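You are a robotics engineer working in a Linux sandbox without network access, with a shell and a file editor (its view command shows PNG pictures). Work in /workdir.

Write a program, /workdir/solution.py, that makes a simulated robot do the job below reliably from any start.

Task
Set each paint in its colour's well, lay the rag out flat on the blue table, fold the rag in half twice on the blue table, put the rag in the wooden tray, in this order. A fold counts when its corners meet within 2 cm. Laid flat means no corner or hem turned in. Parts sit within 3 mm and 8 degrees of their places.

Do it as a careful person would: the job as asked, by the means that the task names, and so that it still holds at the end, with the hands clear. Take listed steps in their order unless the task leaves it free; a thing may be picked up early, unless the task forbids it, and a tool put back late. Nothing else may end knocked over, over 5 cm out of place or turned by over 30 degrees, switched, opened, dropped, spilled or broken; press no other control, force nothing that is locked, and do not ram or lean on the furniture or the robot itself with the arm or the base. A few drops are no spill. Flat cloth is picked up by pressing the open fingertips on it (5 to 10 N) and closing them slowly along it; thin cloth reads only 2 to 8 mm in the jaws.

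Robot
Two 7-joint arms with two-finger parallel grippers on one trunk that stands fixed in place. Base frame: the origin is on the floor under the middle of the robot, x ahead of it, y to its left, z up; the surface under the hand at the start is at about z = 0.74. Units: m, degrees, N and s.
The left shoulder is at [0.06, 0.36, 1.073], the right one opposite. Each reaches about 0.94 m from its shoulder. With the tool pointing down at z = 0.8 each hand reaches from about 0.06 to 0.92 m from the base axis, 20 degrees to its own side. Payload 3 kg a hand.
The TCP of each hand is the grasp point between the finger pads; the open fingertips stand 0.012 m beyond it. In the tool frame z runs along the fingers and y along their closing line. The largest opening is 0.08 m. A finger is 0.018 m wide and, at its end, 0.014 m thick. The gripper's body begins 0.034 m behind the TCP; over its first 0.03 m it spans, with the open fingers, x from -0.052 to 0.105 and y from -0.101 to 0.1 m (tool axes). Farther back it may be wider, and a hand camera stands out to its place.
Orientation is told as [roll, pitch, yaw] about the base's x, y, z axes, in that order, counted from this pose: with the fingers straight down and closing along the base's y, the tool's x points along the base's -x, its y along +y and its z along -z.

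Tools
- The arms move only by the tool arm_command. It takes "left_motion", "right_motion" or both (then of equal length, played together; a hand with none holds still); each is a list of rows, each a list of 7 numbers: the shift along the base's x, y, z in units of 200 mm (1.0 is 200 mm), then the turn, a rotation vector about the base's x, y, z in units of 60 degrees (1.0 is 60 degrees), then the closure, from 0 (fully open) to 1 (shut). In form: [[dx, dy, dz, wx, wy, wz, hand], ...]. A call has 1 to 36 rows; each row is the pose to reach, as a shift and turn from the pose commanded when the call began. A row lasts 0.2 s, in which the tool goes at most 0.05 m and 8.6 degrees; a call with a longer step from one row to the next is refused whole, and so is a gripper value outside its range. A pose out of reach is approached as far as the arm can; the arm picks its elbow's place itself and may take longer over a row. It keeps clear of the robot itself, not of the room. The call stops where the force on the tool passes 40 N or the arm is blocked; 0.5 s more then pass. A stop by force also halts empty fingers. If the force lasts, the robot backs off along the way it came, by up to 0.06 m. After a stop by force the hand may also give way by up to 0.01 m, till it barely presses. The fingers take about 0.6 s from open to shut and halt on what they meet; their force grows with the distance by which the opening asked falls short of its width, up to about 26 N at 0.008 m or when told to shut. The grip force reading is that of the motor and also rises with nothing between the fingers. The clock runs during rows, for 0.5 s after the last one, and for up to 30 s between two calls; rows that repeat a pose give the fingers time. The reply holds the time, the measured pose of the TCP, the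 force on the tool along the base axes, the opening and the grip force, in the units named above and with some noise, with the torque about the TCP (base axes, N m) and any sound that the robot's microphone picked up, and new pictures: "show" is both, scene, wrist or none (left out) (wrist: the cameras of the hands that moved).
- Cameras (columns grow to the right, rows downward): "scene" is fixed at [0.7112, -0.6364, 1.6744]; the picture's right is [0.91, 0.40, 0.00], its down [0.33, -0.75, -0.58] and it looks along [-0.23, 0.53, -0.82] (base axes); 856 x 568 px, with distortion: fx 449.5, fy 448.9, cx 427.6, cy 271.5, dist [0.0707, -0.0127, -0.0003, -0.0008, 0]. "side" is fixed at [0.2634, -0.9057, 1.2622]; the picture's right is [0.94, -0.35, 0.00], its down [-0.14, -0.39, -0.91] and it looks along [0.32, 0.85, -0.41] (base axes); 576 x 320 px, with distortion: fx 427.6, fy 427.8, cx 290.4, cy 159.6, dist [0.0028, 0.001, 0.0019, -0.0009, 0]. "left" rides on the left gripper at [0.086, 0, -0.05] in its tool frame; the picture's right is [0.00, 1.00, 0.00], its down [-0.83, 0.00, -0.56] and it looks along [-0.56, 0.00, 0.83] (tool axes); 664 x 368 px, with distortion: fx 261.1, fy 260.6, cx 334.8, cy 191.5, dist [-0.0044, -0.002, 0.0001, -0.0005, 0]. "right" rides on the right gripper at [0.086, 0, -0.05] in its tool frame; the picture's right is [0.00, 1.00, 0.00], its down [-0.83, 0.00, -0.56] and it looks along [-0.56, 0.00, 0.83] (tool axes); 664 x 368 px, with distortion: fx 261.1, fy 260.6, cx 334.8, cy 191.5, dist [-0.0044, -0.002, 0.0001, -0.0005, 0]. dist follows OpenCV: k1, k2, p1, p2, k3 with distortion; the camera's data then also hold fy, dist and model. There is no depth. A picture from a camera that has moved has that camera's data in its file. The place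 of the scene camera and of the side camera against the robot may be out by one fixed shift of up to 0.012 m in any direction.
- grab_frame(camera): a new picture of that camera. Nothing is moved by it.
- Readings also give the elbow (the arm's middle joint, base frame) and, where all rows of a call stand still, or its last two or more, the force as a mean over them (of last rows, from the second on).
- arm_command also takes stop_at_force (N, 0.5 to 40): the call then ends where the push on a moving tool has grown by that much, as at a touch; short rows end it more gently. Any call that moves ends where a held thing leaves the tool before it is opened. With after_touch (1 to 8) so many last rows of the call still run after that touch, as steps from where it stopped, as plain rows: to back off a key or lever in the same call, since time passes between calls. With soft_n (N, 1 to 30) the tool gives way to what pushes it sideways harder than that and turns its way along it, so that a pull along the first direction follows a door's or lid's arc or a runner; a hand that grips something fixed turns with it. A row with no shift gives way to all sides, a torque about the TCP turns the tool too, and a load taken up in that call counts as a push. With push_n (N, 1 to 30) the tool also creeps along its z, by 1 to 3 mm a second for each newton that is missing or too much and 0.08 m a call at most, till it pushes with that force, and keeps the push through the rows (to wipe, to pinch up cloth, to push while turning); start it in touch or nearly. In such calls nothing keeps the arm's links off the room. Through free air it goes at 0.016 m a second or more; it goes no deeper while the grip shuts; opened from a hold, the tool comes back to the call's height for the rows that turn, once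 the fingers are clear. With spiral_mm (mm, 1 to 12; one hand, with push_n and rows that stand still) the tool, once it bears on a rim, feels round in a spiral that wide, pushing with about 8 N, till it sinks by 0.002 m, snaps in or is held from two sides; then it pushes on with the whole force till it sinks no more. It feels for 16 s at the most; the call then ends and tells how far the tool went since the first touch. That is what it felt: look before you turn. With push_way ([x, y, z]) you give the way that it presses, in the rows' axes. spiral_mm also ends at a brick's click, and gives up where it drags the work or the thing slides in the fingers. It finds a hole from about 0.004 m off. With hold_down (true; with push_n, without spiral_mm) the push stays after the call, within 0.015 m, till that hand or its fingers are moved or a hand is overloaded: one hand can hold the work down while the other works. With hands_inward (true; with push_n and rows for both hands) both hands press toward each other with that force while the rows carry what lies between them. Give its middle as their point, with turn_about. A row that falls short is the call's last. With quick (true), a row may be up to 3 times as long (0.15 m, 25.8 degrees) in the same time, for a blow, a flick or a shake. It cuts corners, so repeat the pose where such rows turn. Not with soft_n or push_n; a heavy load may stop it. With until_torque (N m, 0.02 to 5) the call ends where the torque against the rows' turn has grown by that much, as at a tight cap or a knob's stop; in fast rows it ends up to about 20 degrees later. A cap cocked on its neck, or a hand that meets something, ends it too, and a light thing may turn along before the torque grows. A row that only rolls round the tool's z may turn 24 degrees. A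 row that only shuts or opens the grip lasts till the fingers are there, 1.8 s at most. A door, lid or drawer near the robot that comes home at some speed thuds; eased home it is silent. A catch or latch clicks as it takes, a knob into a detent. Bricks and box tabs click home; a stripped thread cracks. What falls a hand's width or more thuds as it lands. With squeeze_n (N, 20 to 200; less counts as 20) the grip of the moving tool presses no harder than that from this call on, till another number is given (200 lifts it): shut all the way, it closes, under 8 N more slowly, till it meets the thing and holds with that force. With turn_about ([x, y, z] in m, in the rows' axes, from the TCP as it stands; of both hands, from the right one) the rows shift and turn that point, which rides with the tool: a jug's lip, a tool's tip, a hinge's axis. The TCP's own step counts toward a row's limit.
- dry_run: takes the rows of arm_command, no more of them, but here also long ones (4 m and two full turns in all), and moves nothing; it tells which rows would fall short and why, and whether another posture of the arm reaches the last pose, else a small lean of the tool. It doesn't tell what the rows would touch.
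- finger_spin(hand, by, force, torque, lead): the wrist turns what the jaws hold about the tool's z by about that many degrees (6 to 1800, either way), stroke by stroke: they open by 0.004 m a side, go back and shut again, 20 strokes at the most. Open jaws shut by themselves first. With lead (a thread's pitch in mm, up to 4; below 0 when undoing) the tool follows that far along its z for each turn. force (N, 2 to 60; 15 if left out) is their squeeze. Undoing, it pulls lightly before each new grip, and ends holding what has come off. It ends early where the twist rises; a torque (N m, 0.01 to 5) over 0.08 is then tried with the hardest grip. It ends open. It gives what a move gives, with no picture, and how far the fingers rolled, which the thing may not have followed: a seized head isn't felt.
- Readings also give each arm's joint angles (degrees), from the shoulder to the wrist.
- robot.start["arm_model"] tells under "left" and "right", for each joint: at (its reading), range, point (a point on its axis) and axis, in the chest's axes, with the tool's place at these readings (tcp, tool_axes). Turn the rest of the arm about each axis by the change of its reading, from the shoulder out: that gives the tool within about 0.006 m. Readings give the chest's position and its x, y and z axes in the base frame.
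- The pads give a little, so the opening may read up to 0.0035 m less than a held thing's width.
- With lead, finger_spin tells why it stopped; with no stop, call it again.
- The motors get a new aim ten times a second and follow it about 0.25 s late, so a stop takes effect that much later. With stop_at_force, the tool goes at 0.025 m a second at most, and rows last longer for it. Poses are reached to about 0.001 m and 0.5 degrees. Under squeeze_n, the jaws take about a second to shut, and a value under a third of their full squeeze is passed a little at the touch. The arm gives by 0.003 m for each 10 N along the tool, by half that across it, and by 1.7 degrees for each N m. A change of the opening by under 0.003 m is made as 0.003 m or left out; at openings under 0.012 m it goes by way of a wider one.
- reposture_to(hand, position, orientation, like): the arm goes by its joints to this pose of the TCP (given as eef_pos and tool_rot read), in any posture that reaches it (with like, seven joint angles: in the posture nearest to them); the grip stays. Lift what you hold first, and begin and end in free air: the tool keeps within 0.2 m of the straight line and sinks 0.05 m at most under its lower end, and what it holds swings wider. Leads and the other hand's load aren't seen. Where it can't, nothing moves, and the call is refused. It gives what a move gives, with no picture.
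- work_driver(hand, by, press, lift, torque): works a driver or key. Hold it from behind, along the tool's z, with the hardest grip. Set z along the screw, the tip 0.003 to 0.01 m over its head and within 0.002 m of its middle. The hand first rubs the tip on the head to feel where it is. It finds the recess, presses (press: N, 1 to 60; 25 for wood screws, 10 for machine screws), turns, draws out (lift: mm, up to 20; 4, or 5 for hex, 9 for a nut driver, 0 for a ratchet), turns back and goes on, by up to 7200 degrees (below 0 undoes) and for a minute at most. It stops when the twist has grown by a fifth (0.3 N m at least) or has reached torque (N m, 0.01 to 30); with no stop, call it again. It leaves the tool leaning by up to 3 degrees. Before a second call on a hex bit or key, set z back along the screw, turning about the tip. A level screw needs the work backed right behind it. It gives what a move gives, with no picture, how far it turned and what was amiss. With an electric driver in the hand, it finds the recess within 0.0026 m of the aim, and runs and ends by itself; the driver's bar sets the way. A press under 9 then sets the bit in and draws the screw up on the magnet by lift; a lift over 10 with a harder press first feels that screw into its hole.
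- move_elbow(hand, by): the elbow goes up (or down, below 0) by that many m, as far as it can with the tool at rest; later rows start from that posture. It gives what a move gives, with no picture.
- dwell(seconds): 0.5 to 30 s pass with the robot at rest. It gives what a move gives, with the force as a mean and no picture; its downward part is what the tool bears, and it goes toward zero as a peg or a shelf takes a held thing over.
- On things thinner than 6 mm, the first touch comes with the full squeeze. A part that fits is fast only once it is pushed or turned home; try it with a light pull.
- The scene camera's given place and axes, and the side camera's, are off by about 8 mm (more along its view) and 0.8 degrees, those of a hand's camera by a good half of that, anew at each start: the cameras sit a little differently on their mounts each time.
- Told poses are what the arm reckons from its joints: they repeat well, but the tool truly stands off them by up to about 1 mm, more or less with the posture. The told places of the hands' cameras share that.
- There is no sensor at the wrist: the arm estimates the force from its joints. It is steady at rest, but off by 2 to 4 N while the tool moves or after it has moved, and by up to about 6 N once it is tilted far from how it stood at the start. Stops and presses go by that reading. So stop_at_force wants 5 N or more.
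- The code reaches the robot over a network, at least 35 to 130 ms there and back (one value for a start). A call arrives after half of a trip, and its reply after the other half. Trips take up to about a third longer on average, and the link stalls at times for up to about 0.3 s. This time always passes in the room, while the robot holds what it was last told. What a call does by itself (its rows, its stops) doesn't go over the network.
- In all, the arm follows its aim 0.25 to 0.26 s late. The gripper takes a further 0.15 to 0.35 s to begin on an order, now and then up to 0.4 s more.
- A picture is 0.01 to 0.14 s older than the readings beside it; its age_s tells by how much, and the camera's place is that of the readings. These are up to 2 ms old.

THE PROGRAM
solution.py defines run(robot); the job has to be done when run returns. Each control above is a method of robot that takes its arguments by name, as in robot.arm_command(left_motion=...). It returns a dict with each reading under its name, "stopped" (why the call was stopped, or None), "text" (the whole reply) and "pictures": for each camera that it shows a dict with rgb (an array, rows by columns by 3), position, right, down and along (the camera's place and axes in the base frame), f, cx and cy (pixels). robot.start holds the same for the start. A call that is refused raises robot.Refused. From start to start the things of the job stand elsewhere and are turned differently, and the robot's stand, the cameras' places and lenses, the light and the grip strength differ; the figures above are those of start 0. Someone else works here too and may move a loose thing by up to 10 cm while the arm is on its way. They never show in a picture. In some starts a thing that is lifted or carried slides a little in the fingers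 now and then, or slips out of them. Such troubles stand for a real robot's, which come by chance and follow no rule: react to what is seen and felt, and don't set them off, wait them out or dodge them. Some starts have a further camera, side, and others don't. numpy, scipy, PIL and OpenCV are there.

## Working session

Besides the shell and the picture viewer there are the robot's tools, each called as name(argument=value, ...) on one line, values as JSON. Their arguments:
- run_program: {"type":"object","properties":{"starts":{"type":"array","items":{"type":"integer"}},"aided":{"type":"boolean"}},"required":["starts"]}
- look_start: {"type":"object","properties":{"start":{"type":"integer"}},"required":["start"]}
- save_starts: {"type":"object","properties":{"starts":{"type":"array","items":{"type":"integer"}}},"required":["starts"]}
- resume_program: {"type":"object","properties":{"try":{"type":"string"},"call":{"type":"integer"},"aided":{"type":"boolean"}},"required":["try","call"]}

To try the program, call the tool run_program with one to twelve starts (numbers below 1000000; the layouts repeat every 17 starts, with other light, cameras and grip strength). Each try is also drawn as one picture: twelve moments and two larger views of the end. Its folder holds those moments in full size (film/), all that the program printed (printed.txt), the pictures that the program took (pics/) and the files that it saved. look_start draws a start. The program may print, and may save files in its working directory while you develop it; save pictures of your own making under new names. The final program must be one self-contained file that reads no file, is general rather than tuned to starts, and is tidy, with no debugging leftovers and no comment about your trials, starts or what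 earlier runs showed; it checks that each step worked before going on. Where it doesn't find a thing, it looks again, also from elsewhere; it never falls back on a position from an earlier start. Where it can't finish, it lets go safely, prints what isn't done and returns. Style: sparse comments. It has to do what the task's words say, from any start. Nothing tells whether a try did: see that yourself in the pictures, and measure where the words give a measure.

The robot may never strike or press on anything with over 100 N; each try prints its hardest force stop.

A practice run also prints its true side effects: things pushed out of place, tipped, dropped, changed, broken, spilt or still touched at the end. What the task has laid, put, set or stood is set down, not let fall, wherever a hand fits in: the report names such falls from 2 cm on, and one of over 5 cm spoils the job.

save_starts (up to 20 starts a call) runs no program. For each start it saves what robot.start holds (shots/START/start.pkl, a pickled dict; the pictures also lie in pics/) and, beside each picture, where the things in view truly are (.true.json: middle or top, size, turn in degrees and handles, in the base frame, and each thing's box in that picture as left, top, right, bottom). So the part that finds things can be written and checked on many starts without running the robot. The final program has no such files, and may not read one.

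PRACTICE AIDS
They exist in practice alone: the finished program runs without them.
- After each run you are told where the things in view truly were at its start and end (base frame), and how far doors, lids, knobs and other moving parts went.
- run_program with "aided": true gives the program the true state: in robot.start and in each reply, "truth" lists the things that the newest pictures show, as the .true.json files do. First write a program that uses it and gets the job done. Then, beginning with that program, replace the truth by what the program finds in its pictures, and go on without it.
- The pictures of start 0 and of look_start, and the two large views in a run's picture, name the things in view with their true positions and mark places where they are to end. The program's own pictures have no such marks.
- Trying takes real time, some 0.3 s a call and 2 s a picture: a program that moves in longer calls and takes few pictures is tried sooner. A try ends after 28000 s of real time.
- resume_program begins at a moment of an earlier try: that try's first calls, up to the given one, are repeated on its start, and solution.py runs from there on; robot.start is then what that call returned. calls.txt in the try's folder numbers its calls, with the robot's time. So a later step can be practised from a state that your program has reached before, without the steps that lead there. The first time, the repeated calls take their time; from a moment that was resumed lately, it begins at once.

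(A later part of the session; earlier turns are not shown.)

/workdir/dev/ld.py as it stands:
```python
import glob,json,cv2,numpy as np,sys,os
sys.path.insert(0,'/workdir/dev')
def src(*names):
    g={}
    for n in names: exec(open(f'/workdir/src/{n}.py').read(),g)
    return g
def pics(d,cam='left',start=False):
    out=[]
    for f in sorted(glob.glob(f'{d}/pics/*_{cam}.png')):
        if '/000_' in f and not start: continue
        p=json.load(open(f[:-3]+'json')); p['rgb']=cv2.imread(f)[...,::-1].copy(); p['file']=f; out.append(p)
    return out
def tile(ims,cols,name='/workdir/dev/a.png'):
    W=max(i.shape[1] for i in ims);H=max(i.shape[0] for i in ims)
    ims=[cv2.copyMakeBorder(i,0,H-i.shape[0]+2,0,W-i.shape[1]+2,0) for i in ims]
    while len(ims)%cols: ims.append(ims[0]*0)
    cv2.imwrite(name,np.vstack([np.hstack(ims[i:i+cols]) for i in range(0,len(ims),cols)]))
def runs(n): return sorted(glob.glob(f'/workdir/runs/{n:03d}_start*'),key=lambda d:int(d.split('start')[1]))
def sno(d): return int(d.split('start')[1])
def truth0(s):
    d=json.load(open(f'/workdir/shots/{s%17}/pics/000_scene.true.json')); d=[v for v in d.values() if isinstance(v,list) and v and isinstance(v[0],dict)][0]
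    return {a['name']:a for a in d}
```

View /workdir/dev/c_T.png

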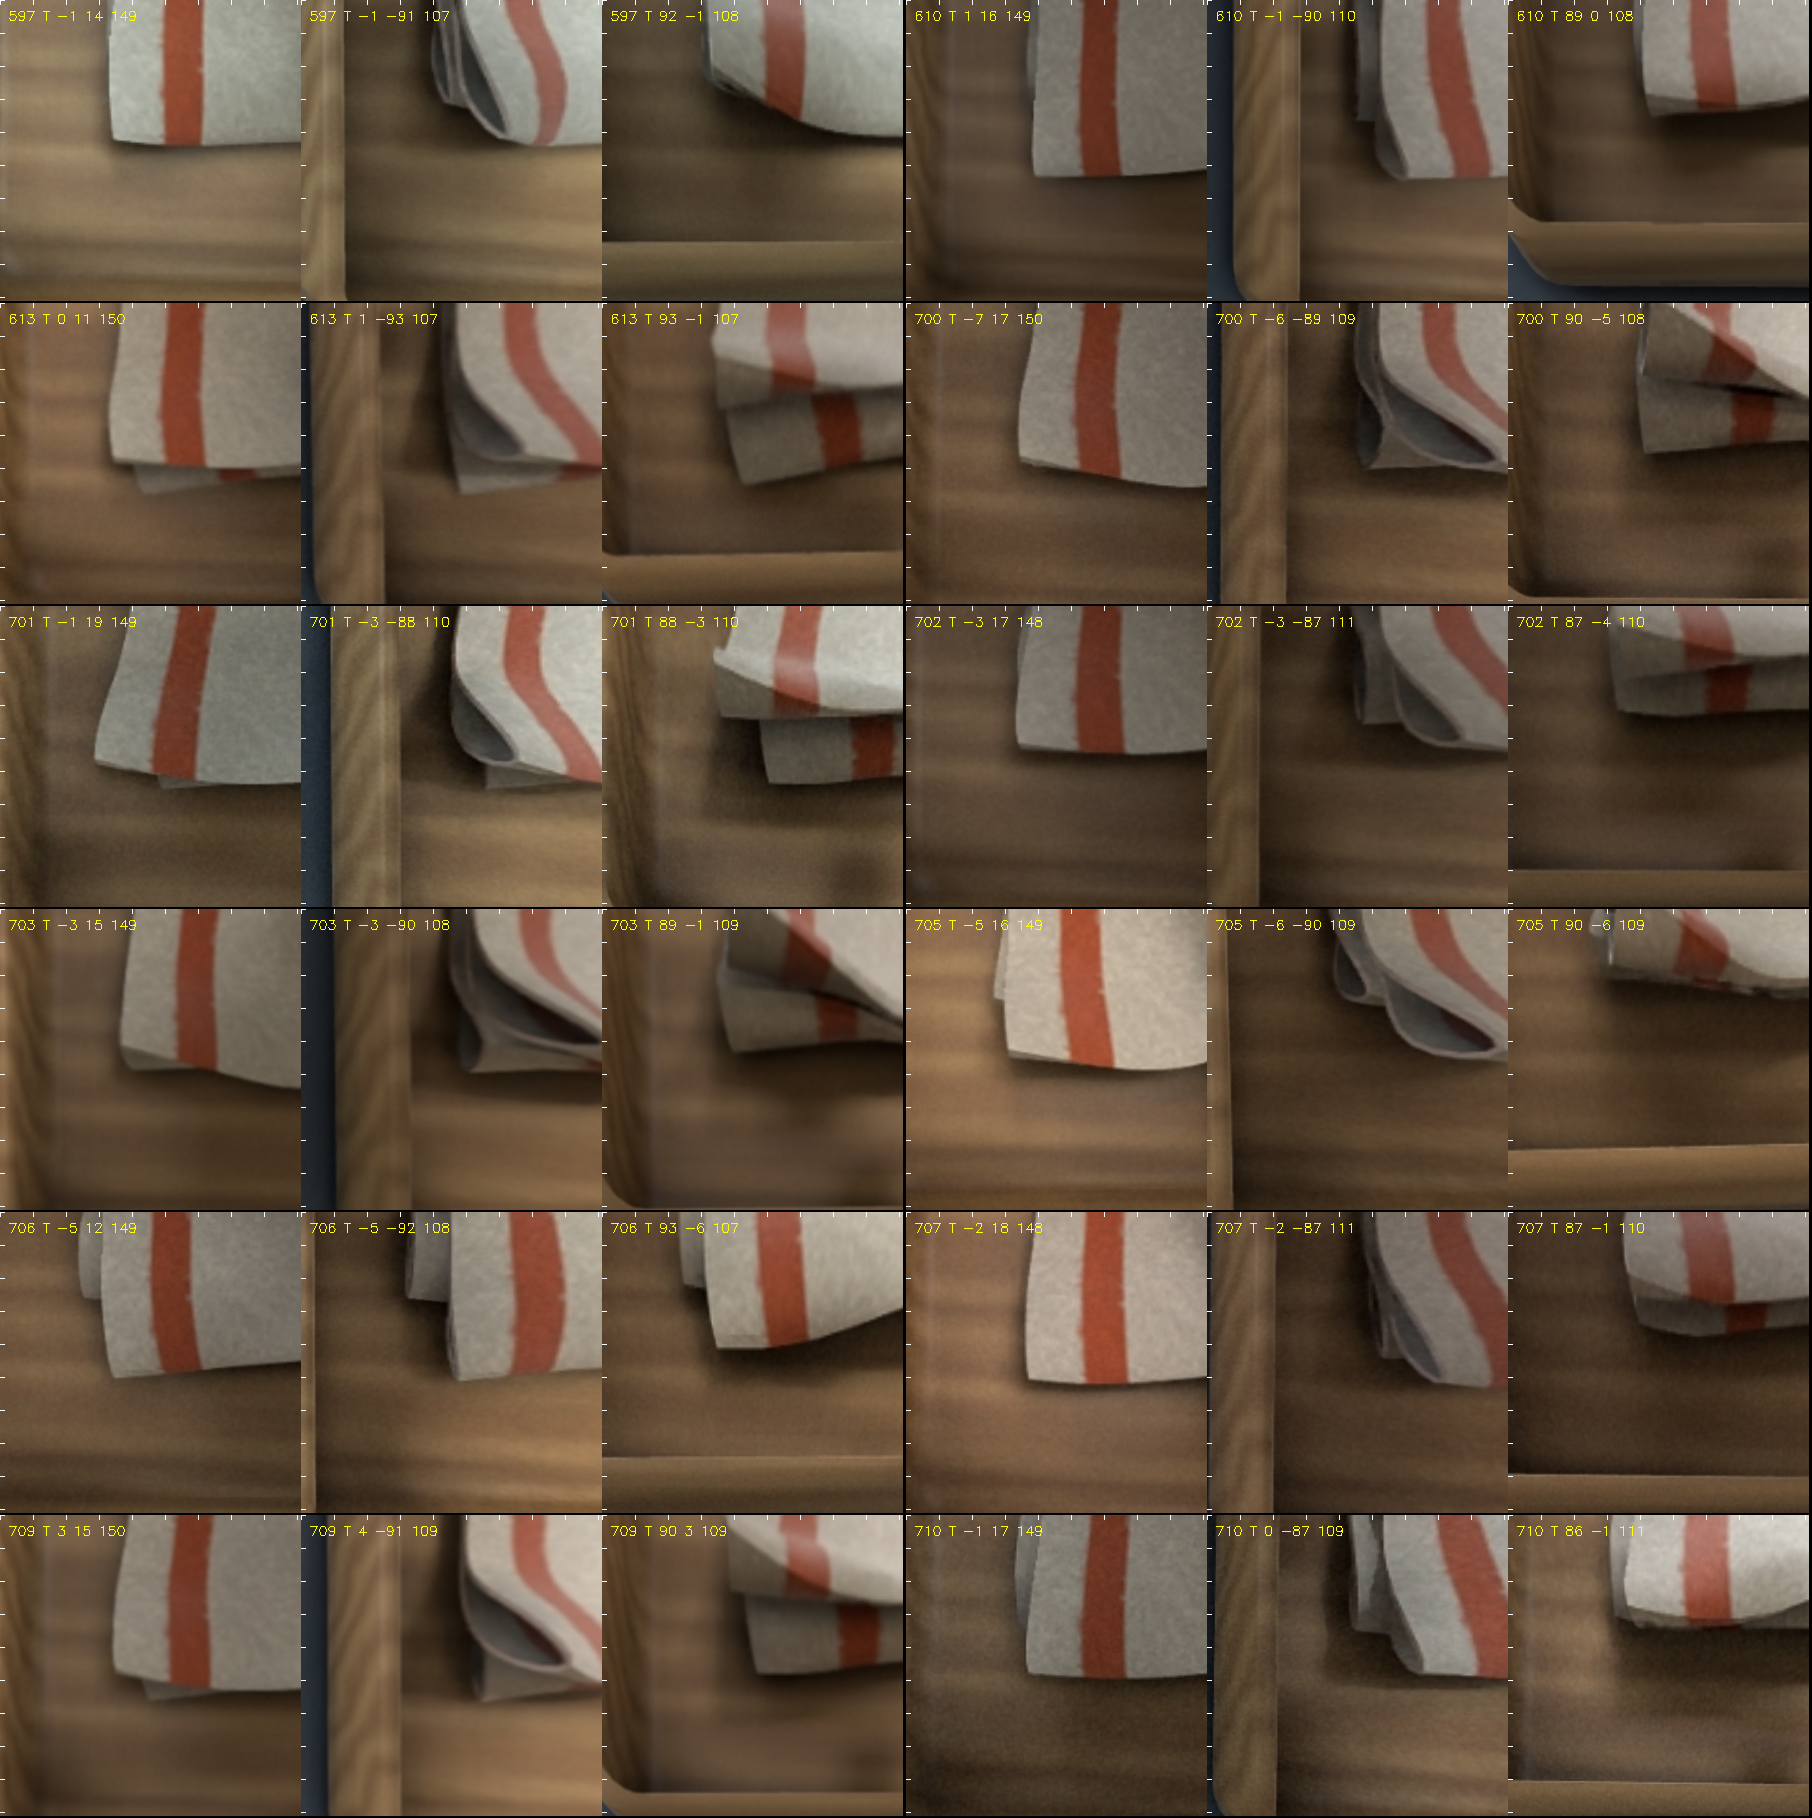

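View /workdir/dev/c_F2.png

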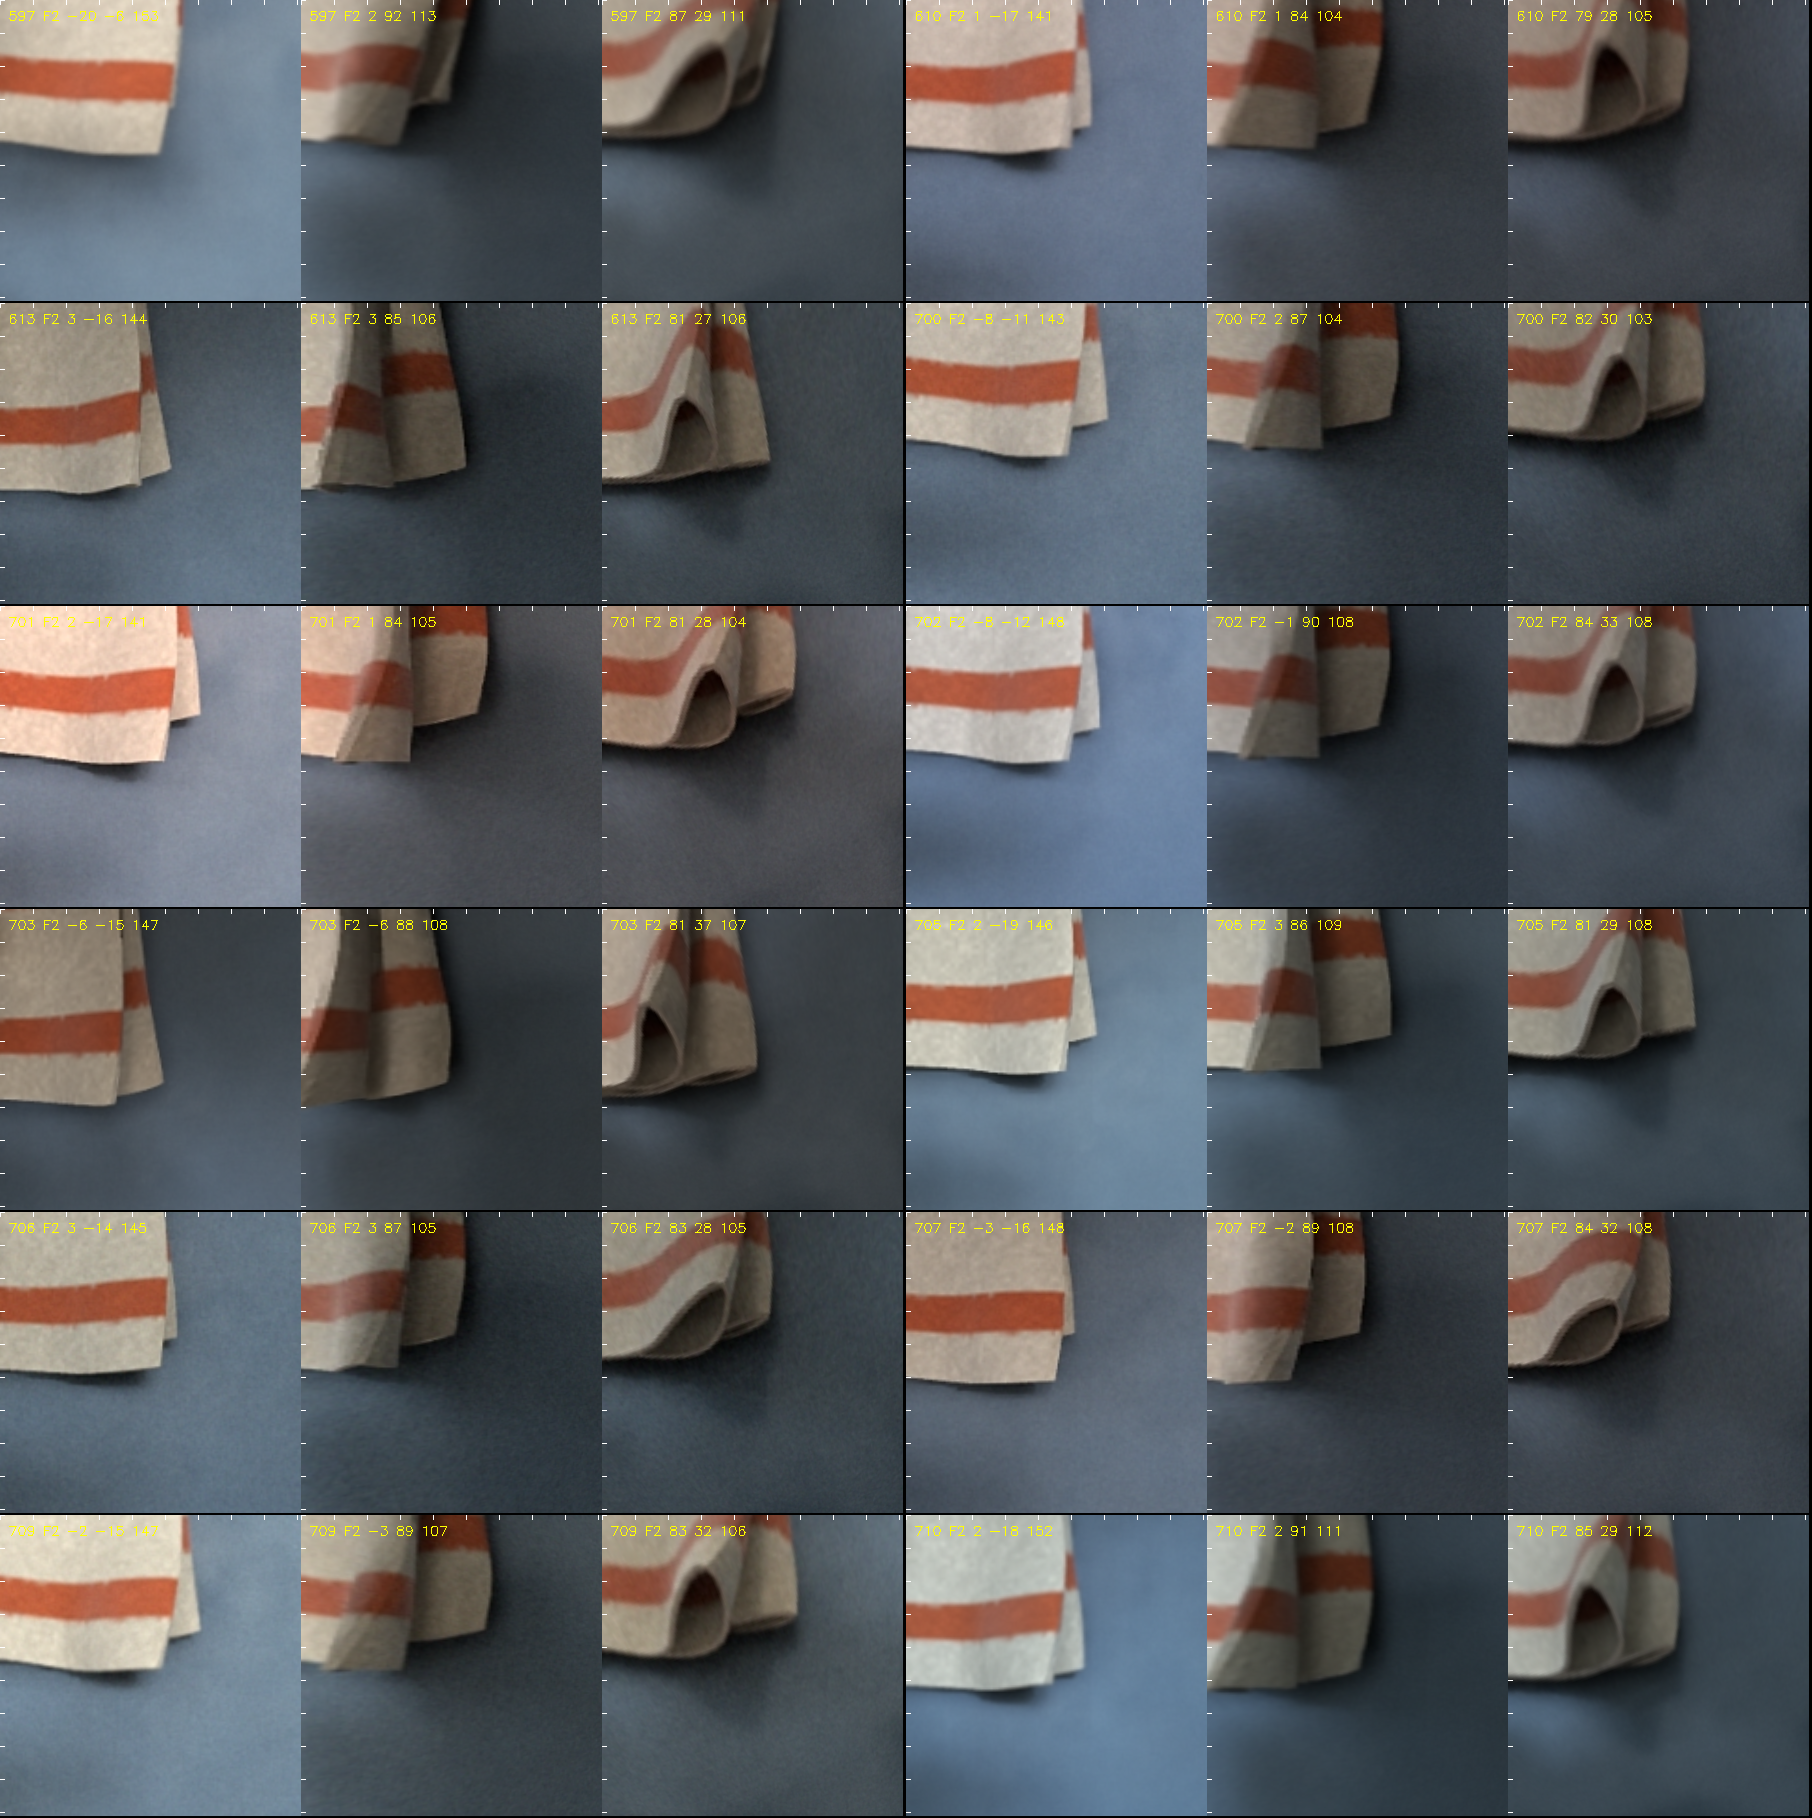

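```bash
cd /workdir && ls runs/086_start703; cat runs/086_start703/calls.txt | sed -n 1,120p | cut -c1-160; ls runs/086_start703/*.txt; cat dev/res.py | head -60
```

```text
c_F2.png
c_T.png
calls.txt
film
film.png
log.txt
pics
printed.txt
solution.py
t_draw_on_table1.png
t_first_fold1.png
t_first_fold2.png
t_first_fold3.png
t_first_fold4.png
t_lay_flat1.png
t_lay_flat2.png
t_lay_flat3.png
t_second_fold1.png
t_second_fold2.png
t_second_fold3.png
t_spread1.png
t_spread2.png
t_spread3.png
t_take_square1.png
t_take_square2.png
t_tray1.png
truth_108.json
truth_11.json
truth_120.json
truth_122.json
truth_134.json
truth_146.json
truth_149.json
truth_15.json
truth_156.json
truth_157.json
truth_160.json
truth_161.json
truth_163.json
truth_166.json
truth_167.json
truth_17.json
truth_174.json
truth_184.json
truth_19.json
truth_192.json
truth_199.json
truth_200.json
truth_203.json
truth_204.json
truth_206.json
truth_209.json
truth_210.json
truth_218.json
truth_22.json
truth_220.json
truth_222.json
truth_224.json
truth_228.json
truth_234.json
truth_24.json
truth_240.json
truth_242.json
truth_248.json
truth_251.json
truth_253.json
truth_262.json
truth_264.json
truth_266.json
truth_268.json
truth_27.json
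truth_270.json
truth_278.json
truth_3.json
truth_35.json
truth_38.json
truth_40.json
truth_48.json
truth_5.json
truth_60.json
truth_7.json
truth_72.json
truth_84.json
truth_9.json
truth_96.json
v_far1.png
v_far2.png
v_far3.png
v_far4.png
v_scoop1_l.png
v_scoop1_r.png
v_scoop2_l.png
v_scoop2_r.png
v_scoop3_l.png
v_scoop3_r.png
v_scoop4_l.png
v_scoop4_r.png
v_scoop5_r.png
v_scoop6_r.png
1 2.4 s arm_command
2 4.2 s arm_command
3 4.2 s grab_frame
4 6.7 s arm_command
5 6.8 s grab_frame
6 9.6 s arm_command
7 9.6 s grab_frame
8 13.8 s arm_command
9 13.9 s grab_frame
10 17.2 s arm_command
11 17.3 s grab_frame
12 20.9 s arm_command
13 25.6 s reposture_to
14 28.5 s arm_command
15 28.5 s grab_frame
16 30.2 s arm_command
17 30.2 s grab_frame
18 32.6 s arm_command
19 32.7 s grab_frame
20 35.5 s arm_command
21 38.3 s arm_command
22 38.4 s grab_frame
23 40.9 s arm_command
24 40.9 s grab_frame
25 44.1 s arm_command
26 46.7 s arm_command
27 46.8 s grab_frame
28 49.3 s arm_command
29 51.2 s arm_command
30 53.0 s arm_command
31 56.3 s arm_command
32 57.7 s arm_command
33 58.6 s arm_command
34 60.8 s arm_command
35 60.9 s grab_frame
36 63.8 s arm_command
37 66.3 s arm_command
38 66.4 s grab_frame
39 67.9 s arm_command
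40 68.0 s grab_frame
41 70.9 s arm_command
42 74.5 s arm_command
43 76.6 s arm_command
44 80.6 s arm_command
45 82.0 s arm_command
46 84.5 s arm_command
47 88.1 s arm_command
48 88.2 s grab_frame
49 91.5 s arm_command
50 92.4 s move_elbow
51 93.3 s move_elbow
52 95.4 s arm_command
53 97.1 s arm_command
54 98.8 s arm_command
55 99.8 s arm_command
56 101.6 s arm_command
57 103.0 s arm_command
58 105.6 s arm_command
59 109.1 s arm_command
60 109.2 s grab_frame
61 112.7 s arm_command
62 113.6 s move_elbow
63 114.5 s move_elbow
64 115.8 s arm_command
65 117.7 s arm_command
66 119.5 s arm_command
67 120.5 s arm_command
68 122.2 s arm_command
69 123.6 s arm_command
70 126.4 s arm_command
71 129.8 s arm_command
72 129.9 s grab_frame
73 133.4 s arm_command
74 134.2 s move_elbow
75 135.2 s move_elbow
76 136.6 s arm_command
77 138.4 s arm_command
78 140.1 s arm_command
79 141.1 s arm_command
80 142.9 s arm_command
81 144.3 s arm_command
82 146.9 s arm_command
83 150.3 s arm_command
84 150.4 s grab_frame
85 154.5 s arm_command
86 155.3 s move_elbow
87 156.2 s move_elbow
88 157.6 s arm_command
89 159.4 s arm_command
90 161.1 s arm_command
91 162.1 s arm_command
92 163.9 s arm_command
93 165.2 s arm_command
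94 167.8 s arm_command
95 172.0 s arm_command
96 172.0 s grab_frame
97 175.3 s arm_command
98 176.2 s move_elbow
99 177.1 s move_elbow
100 178.6 s arm_command
101 180.2 s arm_command
102 182.1 s arm_command
103 183.0 s arm_command
104 184.9 s arm_command
105 186.3 s arm_command
106 189.0 s arm_command
107 192.6 s arm_command
108 192.6 s grab_frame
109 195.9 s arm_command
110 196.8 s move_elbow
111 197.6 s move_elbow
112 199.0 s arm_command
113 200.7 s arm_command
114 202.4 s arm_command
115 203.4 s arm_command
116 204.0 s arm_command
117 205.9 s arm_command
118 208.4 s arm_command
119 211.8 s arm_command
120 211.9 s grab_frame
runs/086_start703/calls.txt
runs/086_start703/log.txt
runs/086_start703/printed.txt
from ld import *
import re
def nums(l,k): return np.array(re.search(k+r' \[(.*?)\]',l)[1].split(),float)
def rel(l,ref=3):
    P=np.array([nums(l,' u'),nums(l,' v'),nums(l,' z')]).T; return P
f=lambda a:','.join('%d'%x for x in a)
for d in runs(int(sys.argv[1])):
    L=open(d+'/log.txt').read().split('\n'); o=[str(sno(d))]; last=''; uv=''; ck=[]; np_=0
    for l in L:
        if l.startswith('VAR'): o.append('<'+l[4:]+'>')
        if l.startswith('N table'): o.append('e'+l.split()[2])
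        if l.startswith('UV'): uv=l
        if l.startswith('N shut') and ' False ' in l: o.append('MISS:'+l.split()[1][5:])
        if l.startswith('N low') and l!='N low 42': o.append('s'+l.split()[2])
        if l.startswith('N first_fold') and uv: P=rel(uv); o.append('F1 '+f(P[0]-P[3])+' '+f(P[1]-P[2])+('' if 'True' in l else ' NO'))
        if l.startswith('N second_fold') and uv: P=rel(uv); o.append('| F2 '+' '.join(f(P[i]-P[3]) for i in range(3))+' ='+uv.split('max ')[1].split()[0]+('' if 'True' in l else ' NO'))
        if l.startswith('N in_tray'): last=l
        elif l.startswith('UV tray'):
            P=rel(l); P[:,:2]=P[:,:2]@np.array([[1,-1],[1,1]])/-2**.5; o.append('| T '+' '.join(f(P[i]-P[3]) for i in range(3))+' ='+l.split('max ')[1].split()[0]+('' if 'True' in last else ' NO '+last[10:]))
        if re.search(r'STOP.*(40 N|block|left the)|TEXT.*reach.*\(row',l): o.append('{'+re.sub(r'\(the readings.*|stopped in | hand out of reach, approached as far as the arm can:|the force on the tool passed its limit at ','',l.strip())[:90]+'}')
        if l.startswith(('TROUBLE','  File')) or re.match('[A-Za-z]*Error',l): o.append('!! '+l[:120])
        if l.startswith('check'): ck.append(l)
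        if l.startswith('pan '): np_+=1
        if l.startswith('N table') and ck: o.insert(1,f'P{np_}/{len(ck)}')
        if l.startswith('N time'): o.append('t%d/%s'%(float(l.split()[2]),l.split()[4]))
    print(' '.join(o))
```

```bash
cd /workdir && grep -n "STOP\|^N \|^UV" runs/086_start703/log.txt | cut -c1-220 | head -60; ls runs/086_start703/pics | wc -l
```

```text
42:N table 245 lane 0 end -558
78:UV draw_on_table1 u [ 80  84 369 359] v [244  70  23 236] z [1 4 1 1] max 363 top 43 open 0.59
85:    STOP stopped in row 1 (right hand): the force on the tool changed by as much as was asked; the commanded pose now lies on the row's line, as far along as the tool got
97:UV spread1 u [ 78  74 372 388] v [ 174 -104 -160  147] z [1 5 1 1] max 444 top 27 open 0.93
112:    STOP stopped in row 1 (left hand): the force on the tool changed by as much as was asked; the commanded pose now lies on the row's line, as far along as the tool got
115:    STOP stopped in row 1 (right hand): the force on the tool changed by as much as was asked; the commanded pose now lies on the row's line, as far along as the tool got
132:UV spread2 u [ 70  74 379 384] v [ 157 -160 -160  146] z [1 5 1 1] max 442 top 9 open 0.97
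147:    STOP stopped in row 1 (left hand): the force on the tool changed by as much as was asked; the commanded pose now lies on the row's line, as far along as the tool got
150:    STOP stopped in row 1 (right hand): the force on the tool changed by as much as was asked; the commanded pose now lies on the row's line, as far along as the tool got
167:UV spread3 u [ 71  77 390 388] v [ 155 -156 -160  159] z [1 5 1 1] max 448 top 7 open 1.0
182:    STOP stopped in row 1 (left hand): the force on the tool changed by as much as was asked; the commanded pose now lies on the row's line, as far along as the tool got
185:    STOP stopped in row 1 (right hand): the force on the tool changed by as much as was asked; the commanded pose now lies on the row's line, as far along as the tool got
202:UV lay_flat1 u [ 24  28 343 343] v [ 159 -157 -160  155] z [1 4 1 1] max 451 top 5 open 0.99
217:    STOP stopped in row 1 (left hand): the force on the tool changed by as much as was asked; the commanded pose now lies on the row's line, as far along as the tool got
220:    STOP stopped in row 1 (right hand): the force on the tool changed by as much as was asked; the commanded pose now lies on the row's line, as far along as the tool got
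237:UV lay_flat2 u [ 27  26 341 347] v [ 160 -157 -161  158] z [1 5 1 1] max 449 top 5 open 1.0
252:    STOP stopped in row 1 (left hand): the force on the tool changed by as much as was asked; the commanded pose now lies on the row's line, as far along as the tool got
255:    STOP stopped in row 1 (right hand): the force on the tool changed by as much as was asked; the commanded pose now lies on the row's line, as far along as the tool got
272:UV lay_flat3 u [ 27  26 342 347] v [ 161 -157 -162  159] z [1 5 1 1] max 451 top 5 open 1.0
273:N flaw None
274:N lay_flat None
290:    STOP stopped in row 1 (left hand): the force on the tool changed by as much as was asked; the commanded pose now lies on the row's line, as far along as the tool got
293:    STOP stopped in row 1 (right hand): the force on the tool changed by as much as was asked; the commanded pose now lies on the row's line, as far along as the tool got
300:    STOP stopped in row 1 (left hand): the force on the tool passed its limit at 40 N (the readings are from after the stop); the commanded pose is now the measured one
314:UV first_fold1 u [ 28  26 342 347] v [ 160 -156 -162  159] z [1 5 1 1] max 449 top 5 open 1.0
329:    STOP stopped in row 1 (left hand): the force on the tool changed by as much as was asked; the commanded pose now lies on the row's line, as far along as the tool got
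332:    STOP stopped in row 1 (right hand): the force on the tool changed by as much as was asked; the commanded pose now lies on the row's line, as far along as the tool got
349:UV first_fold2 u [ -1  -3 314 319] v [ 159 -155 -161  159] z [1 6 1 1] max 449 top 6 open 1.0
364:    STOP stopped in row 1 (left hand): the force on the tool changed by as much as was asked; the commanded pose now lies on the row's line, as far along as the tool got
367:    STOP stopped in row 1 (right hand): the force on the tool changed by as much as was asked; the commanded pose now lies on the row's line, as far along as the tool got
384:UV first_fold3 u [-16 -18 300 302] v [ 157 -156 -160  160] z [-6  5  1  1] max 449 top 5 open 1.0
391:N align [-2  0]
402:N low 18 [18 18]
422:N shut_first_fold1 True 0.0016 0.0016
424:UV shut_first_fold1 u [ -3   3 300 302] v [ 154 -151 -160  160] z [24 32  1  1] max 436 top 32 open 0.99
432:N guess [array([302, 160]), array([ 299, -159])] near [np.int64(161), np.int64(-157)] held [16 16]
437:N far [array([300, 160]), array([ 299, -159])] [18 18]
450:N turn_over True
458:UV first_fold4 u [294 297 300 301] v [ 159 -157 -160  160] z [7 3 1 1] max 320 top 17 open 0.53
459:N first_fold True
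470:    STOP stopped in row 1 (right hand): the force on the tool changed by as much as was asked; the commanded pose now lies on the row's line, as far along as the tool got
484:UV second_fold1 u [415 101  98 416] v [-71 -78 -81 -78] z [7 3 1 1] max 318 top 17 open 0.53
491:    STOP stopped in row 1 (right hand): the force on the tool changed by as much as was asked; the commanded pose now lies on the row's line, as far along as the tool got
503:UV second_fold2 u [305 -11 -14 306] v [-71 -76 -78 -77] z [ 7  1 -4  1] max 320 top 17 open 0.52
514:N low 18 [19 12]
534:N shut_second_fold1 True 0.0028 0.0024
536:UV shut_second_fold1 u [305   8   8 306] v [-71 -69 -72 -77] z [ 7 35 34  1] max 300 top 35 open 0.49
544:N guess [array([303,  83]), array([305, -78])] near [np.int64(81), np.int64(-81)] held [21 15]
549:N far [array([301,  76]), array([305, -77])] [22 12]
562:N turn_over True
572:UV second_fold3 u [308 306 304 309] v [-70 -74 -77 -76] z [3 5 8 1] max 9 top 32 open 0.27
573:N second_fold True
595:    STOP stopped in row 1 (right hand): the force on the tool changed by as much as was asked; the commanded pose now lies on the row's line, as far along as the tool got
605:UV take_square1 u [149 144 141 145] v [-513 -514 -515 -518] z [3 5 8 1] max 9 top 31 open 0.27
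610:    STOP stopped in row 1 (right hand): the force on the tool changed by as much as was asked; the commanded pose now lies on the row's line, as far along as the tool got
625:UV take_square2 u [144 139 136 140] v [-586 -587 -588 -591] z [ 0  4  7 -5] max 13 top 31 open 0.27
633:N low 42 [27]
646:N shut_take_square1 True 0.0796 0.0044
648:UV shut_take_square1 u [143 139 135 139] v [-572 -573 -573 -573] z [38 40 43 38] max 9 top 43 open 0.26
649:N take_square True
126
```

```bash
cd /workdir && sed -n 265,312p src/cloth.py; cat src/core.py
```

```text
            self.drag(spots, middle + (RAG_SIZE / 2 - 0.02) * np.array(outward))
            self.look(middle)

    def drag_hem(self, x, inset):
        """Draws the near hem straight and square to a line."""
        near = self.rag.corners()[:2]
        half = min(np.linalg.norm(near[0] - near[1]) + 0.008, RAG_SIZE - 0.001) / 2
        insets = np.array([[inset, -0.018], [inset, 0.018]])
        y = self.rag.corners()[:, 1].mean()
        self.drag(near + insets, [[x, y + half], [x, y - half]] + insets)
        self.rag.middle = np.array([x + RAG_SIZE / 2, y])

    def smooth(self, corners, diagonal):
        """Draws two opposite corners apart."""
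        ends = self.rag.corners()[corners]
        apart = np.outer([1, -1], unit(ends[0] - ends[1]))
        gain = np.clip(diagonal - np.linalg.norm(ends[0] - ends[1]), 0.004, 0.04)
        self.drag(ends - 0.02 * apart, ends + (gain / 2 - 0.02) * apart)

    def flaw(self):
        """A spot just inside a turned-in corner or a tuck in a hem, and the bearing out from it."""
        for out in self.rag.heading(0) + np.array([45, -45, 135, -135]):
            width, spot = self.rag.tip(out)
            if width > 0.021:
                return spot - (0.018 + width / 2) * way(out), out
        depth, spot, angle = self.rag.dent()
        out = self.rag.heading(angle) + 90 * np.sign((spot - self.rag.middle) @ way(angle + 90))
        return (spot - 0.025 * way(out), out) if depth > 0.0035 else None

    def iron(self):
        """Sweeps flaws out with one fingertip while the other, a little lower, pins the cloth."""
        for _ in range(3):
            flaw = self.flaw()
            log('N flaw', flaw)
            if not flaw:
                return
            start, out = flaw
            end, hand = start + 0.031 * way(out), nearer_hand(start)
            axes = within_reach(hand, at(end + 0.01 * unit(end), 0.745), tipped(closing(hand, wrap(out, 180)), out, 2))
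            self.push(start, end, axes, 0.0, 0, hand, 0.056)
            self.look()

    def lies_flat(self, slack):
        """Whether the outline is a full square, with no corner or hem missing."""
        corners = self.rag.corners()
        sides = np.roll(corners, -1, 0) - corners
        lengths = np.linalg.norm(sides, axis=1)
        inside = [(self.rag.points - c) @ way(bearing(side) + 90) for c, side in zip(corners, sides)]
"""Sets the paints in their wells, lays the rag flat, folds it twice and puts it in the wooden tray."""
import itertools

import cv2
import numpy as np
from scipy.optimize import least_squares
from scipy.spatial.transform import Rotation

cv2.setNumThreads(1)

HANDS = ('left', 'right')
SIDE = {'left': 1, 'right': -1}
OTHER = {'left': 'right', 'right': 'left'}
SHOULDER = {'left': np.array([0.06, 0.36, 1.073]), 'right': np.array([0.06, -0.36, 1.073])}
CAMERA_MOUNT = np.array([0.086, 0.0, -0.05])
CAMERA_PITCH = 34.0
SIGHT = np.array([-0.47, 0.0, 0.88])
TABLE_Z = 0.74
DOWN = [0, 0, -1]
OPEN = 0.08
FINGERTIP = 0.012
FINGER_HULL = [(x, y, z) for x in (-0.012, 0.012) for y, z in ((-0.002, 0.014), (0.018, 0.014), (0.034, -0.05), (-0.002, -0.05))]
FULL_STRETCH = 0.703
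ASIDE = np.array([0.45, 0.42])
ORDINARY_POSTURE = [-5, -15, 0, 145, 0, 50, -60]


class Trouble(Exception):
    """A step can't be done."""


def way(angle):
    return np.array([np.cos(np.radians(angle)), np.sin(np.radians(angle))])


def frame(angle):
    return np.array([way(angle), way(angle + 90)])


def bearing(v):
    return float(np.degrees(np.arctan2(v[1], v[0])))


def unit(v):
    return v / max(np.linalg.norm(v), 1e-9)


def wrap(angle, period=360.0):
    return (angle + period / 2) % period - period / 2


def at(xy, z):
    return np.array([xy[0], xy[1], z])


def facing(yaw, pitch=0.0, roll=0.0):
    """Tool axes. The fingers close across the yaw; the camera is on the side opposite to it."""
    return Rotation.from_euler('xyz', [roll, pitch, yaw], degrees=True).as_matrix() @ np.diag([-1.0, 1.0, -1.0])


def tipped(axes, toward, angle):
    """The axes with the fingers swung toward a bearing."""
    return Rotation.from_rotvec(at(way(toward - 90), 0) * angle, degrees=True).as_matrix() @ axes


def stretch(hand, point, axes):
    """Distance from the shoulder to the wrist."""
    z = axes[:, 2]
    d = point - 0.207 * z - SHOULDER[hand]
    return np.linalg.norm(d - 0.088 * unit(d - (d @ z) * z))


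def within_reach(hand, point, axes):
    """The axes, swung outward no more than the reach demands."""
    out = bearing(point - SHOULDER[hand])
    leaning = axes
    for angle in np.arange(0.5, 45, 0.5):
        if stretch(hand, point, leaning) < FULL_STRETCH:
            break
        leaning = tipped(axes, out, angle)
    return leaning


def free_yaw(hand, point):
    """The yaw at the middle of the wrist's range."""
    return bearing(point[:2] - SHOULDER[hand][:2]) + (45 if hand == 'right' else -45)


def yaw_margin(hand, point, yaw):
    """Degrees left to the wrist's stop."""
    return 164 - abs(wrap(yaw - free_yaw(hand, point)))


def angle_between(a, b):
    return np.degrees(np.arccos(np.clip((np.trace(a @ b.T) - 1) / 2, -1, 1)))


def between(hand, start, goal, count):
    """Poses on the way to a goal, turning the way round that the wrist can go."""
    def numbers(point, axes, opening):
        roll, pitch, yaw = Rotation.from_matrix(axes @ facing(0)).as_euler('xyz', degrees=True)
        middle = free_yaw(hand, point)
        return np.r_[point, middle + wrap(yaw - middle), pitch, roll, opening]
    a, b = numbers(*start), numbers(*goal)
    steps = [a + (b - a) * (i + 1) / count for i in range(count)]
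    return [(s[:3], within_reach(hand, s[:3], facing(*s[3:6])), s[6]) for s in steps]


class Rig:
    """The two arms, moved through way points (position, axes, opening); None keeps a value."""

    def __init__(self, robot):
        self.robot = robot
        self.reply = robot.start
        self.opening = {h: OPEN for h in HANDS}
        self.camera_error = {h: np.zeros(6) for h in HANDS}
        self.brightness = {h: np.median(robot.start['pictures'][h]['rgb']) for h in HANDS}

    def place(self, hand):
        return np.array(self.reply[hand + '_eef_pos'], float)

    def axes(self, hand):
        roll, pitch, yaw = self.reply[hand + '_tool_rot']
        return facing(yaw, pitch, roll)

    def gap(self, hand):
        return self.reply[hand + '_finger_gap']

    def rows(self, paths, step, count):
        now = {h: (self.place(h), self.axes(h), self.opening[h]) for h in paths}
        rows = {h: [] for h in paths}
        for points in zip(*paths.values()):
            goal = {h: [old if new is None else new for new, old in zip(point, now[h])] for h, point in zip(paths, points)}
            n = max([count] + [int(np.ceil(np.linalg.norm(goal[h][0] - now[h][0]) / step)) for h in paths])
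            for _ in range(8):
                part = {h: between(h, now[h], goal[h], n) for h in paths}
                turn = max(angle_between(a[1], b[1]) for h in paths for a, b in zip([now[h]] + part[h], part[h]))
                if turn < 8.3:
                    break
                n = max(n + 1, int(n * min(turn / 8.3, 2)))
            for h in paths:
                rows[h] += part[h]
                now[h] = part[h][-1]
        return rows

    def motion(self, hand, poses):
        here, axes = self.place(hand), self.axes(hand)
        return [np.r_[(p - here) / 0.2, Rotation.from_matrix(a @ axes.T).as_rotvec(degrees=True) / 60,
                      np.clip(1 - opening / OPEN, 0, 1)].tolist() for p, a, opening in poses]

    def move(self, step=0.045, count=1, rest=0, **options):
        """Returns whether all rows ran."""
        paths = {h: options.pop(h) for h in HANDS if h in options}
        rows = self.rows({h: p if isinstance(p, list) else [p] for h, p in paths.items()}, step, count)
        rows = {h: r + r[-1:] * rest for h, r in rows.items()}
        total = len(next(iter(rows.values())))
        size = int(np.ceil(total / np.ceil(total / 36)))
        for first in range(0, total, size):
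            motion = {h + '_motion': self.motion(h, r[first:first + size]) for h, r in rows.items()}
            self.opening.update({h: r[first:first + size][-1][2] for h, r in rows.items()})
            self.reply = self.robot.arm_command(**motion, **options)
            if self.reply['stopped'] or 'out of reach' in self.reply['text']:
                return False
        return True

    def shift(self, hands, by, opening=None, **options):
        return self.move(**{h: (self.place(h) + by, None, opening) for h in hands}, **options)

    def grip(self, hands, opening, **options):
        return self.move(**{h: (None, None, opening) for h in hands}, **options)

    def raise_elbow(self, hand):
        try:
            self.reply = self.robot.move_elbow(hand=hand, by=0.2)
        except self.robot.Refused:
            pass

    def reposture(self, hand, point, axes, like):
        turn = Rotation.from_matrix(axes @ facing(0)).as_euler('xyz', degrees=True)
        try:
            self.reply = self.robot.reposture_to(hand=hand, position=point.tolist(), orientation=turn.tolist(), like=like)
        except self.robot.Refused:
            log('REFUSED reposture', hand)
            return False
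        return not self.reply['stopped']

    def view(self, hand):
        picture = self.robot.grab_frame(camera=hand)['pictures'][hand]
        view = View(dict(picture, rgb=brightened(picture['rgb'], self.brightness[hand])), self.camera_error[hand])
        for side in (1, -1):
            finger = [(x, side * (self.gap(hand) / 2 + y), z) for x, y, z in FINGER_HULL]
            view.hide(self.place(hand) + finger @ self.axes(hand).T)
        return view

    def look(self, hand, spot, height, yaw, forward=0.0, opening=OPEN):
        """A picture of a spot on the table; the camera looks down and some degrees forward."""
        spot = np.asarray(spot)
        for lean in range(45):
            axes = tipped(facing(yaw, CAMERA_PITCH - forward), bearing(spot - SHOULDER[hand][:2]), lean)
            sight = axes @ SIGHT
            point = at(spot, TABLE_Z) + sight * height / sight[2] - axes @ CAMERA_MOUNT
            if stretch(hand, point, axes) < FULL_STRETCH:
                break
        self.travel(hand, point, axes, opening)
        return self.view(hand)

    def travel(self, hand, point, axes, opening=None, over=0.84):
        """To a pose, keeping above a height on the way; an arm that runs into a joint's end is unwound."""
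        here = self.place(hand)
        path = [(point, axes, opening)]
        if here[2] < over - 0.005:
            path.insert(0, (at(here, over), None, None))
        if point[2] < over - 0.005:
            path.insert(-1, (at(point, over), axes, opening))
        if not self.move(**{hand: path}, rest=1) and not self.reply['stopped']:
            self.reposture(hand, at(point, max(point[2], 0.9)), axes, ORDINARY_POSTURE)
            self.move(**{hand: (point, axes, opening)}, rest=1)

    def stand_aside(self, hand):
        """Parks a hand above its own side of the table, in the ordinary posture."""
        point, axes = at(ASIDE * [1, SIDE[hand]], 1.0), facing(-60 * SIDE[hand])
        if np.linalg.norm(self.place(hand) - point) > 0.02:
            self.travel(hand, point, axes)
        if np.abs(np.subtract(self.reply[hand + '_joint angles'], ORDINARY_POSTURE)).max() > 40:
            self.reposture(hand, point, axes, ORDINARY_POSTURE)

    def holds(self, hands):
        return all(self.gap(hand) > self.opening[hand] + 0.001 for hand in hands)

    def clear_away(self):
        """Sets down what the hands hold, opens them and takes them up in the ordinary posture."""
        for hand in HANDS:
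            if self.holds([hand]) and self.place(hand)[2] > 0.79:
                self.move(**{hand: (at(self.place(hand), 0.76), None, None)}, stop_at_force=6)
        for hand in HANDS:
            self.grip([hand], min(max(self.gap(hand) + 0.014, 0.04), OPEN), rest=2)
        # One arm may bar the other's way up until it has gone aside.
        for hand in 2 * HANDS:
            if self.place(hand)[2] > 0.89 or self.move(**{hand: (at(self.place(hand), 0.9), None, None)}, step=0.025):
                self.reposture(hand, at(ASIDE * [1, SIDE[hand]], 1.0), facing(-60 * SIDE[hand]), ORDINARY_POSTURE)
```

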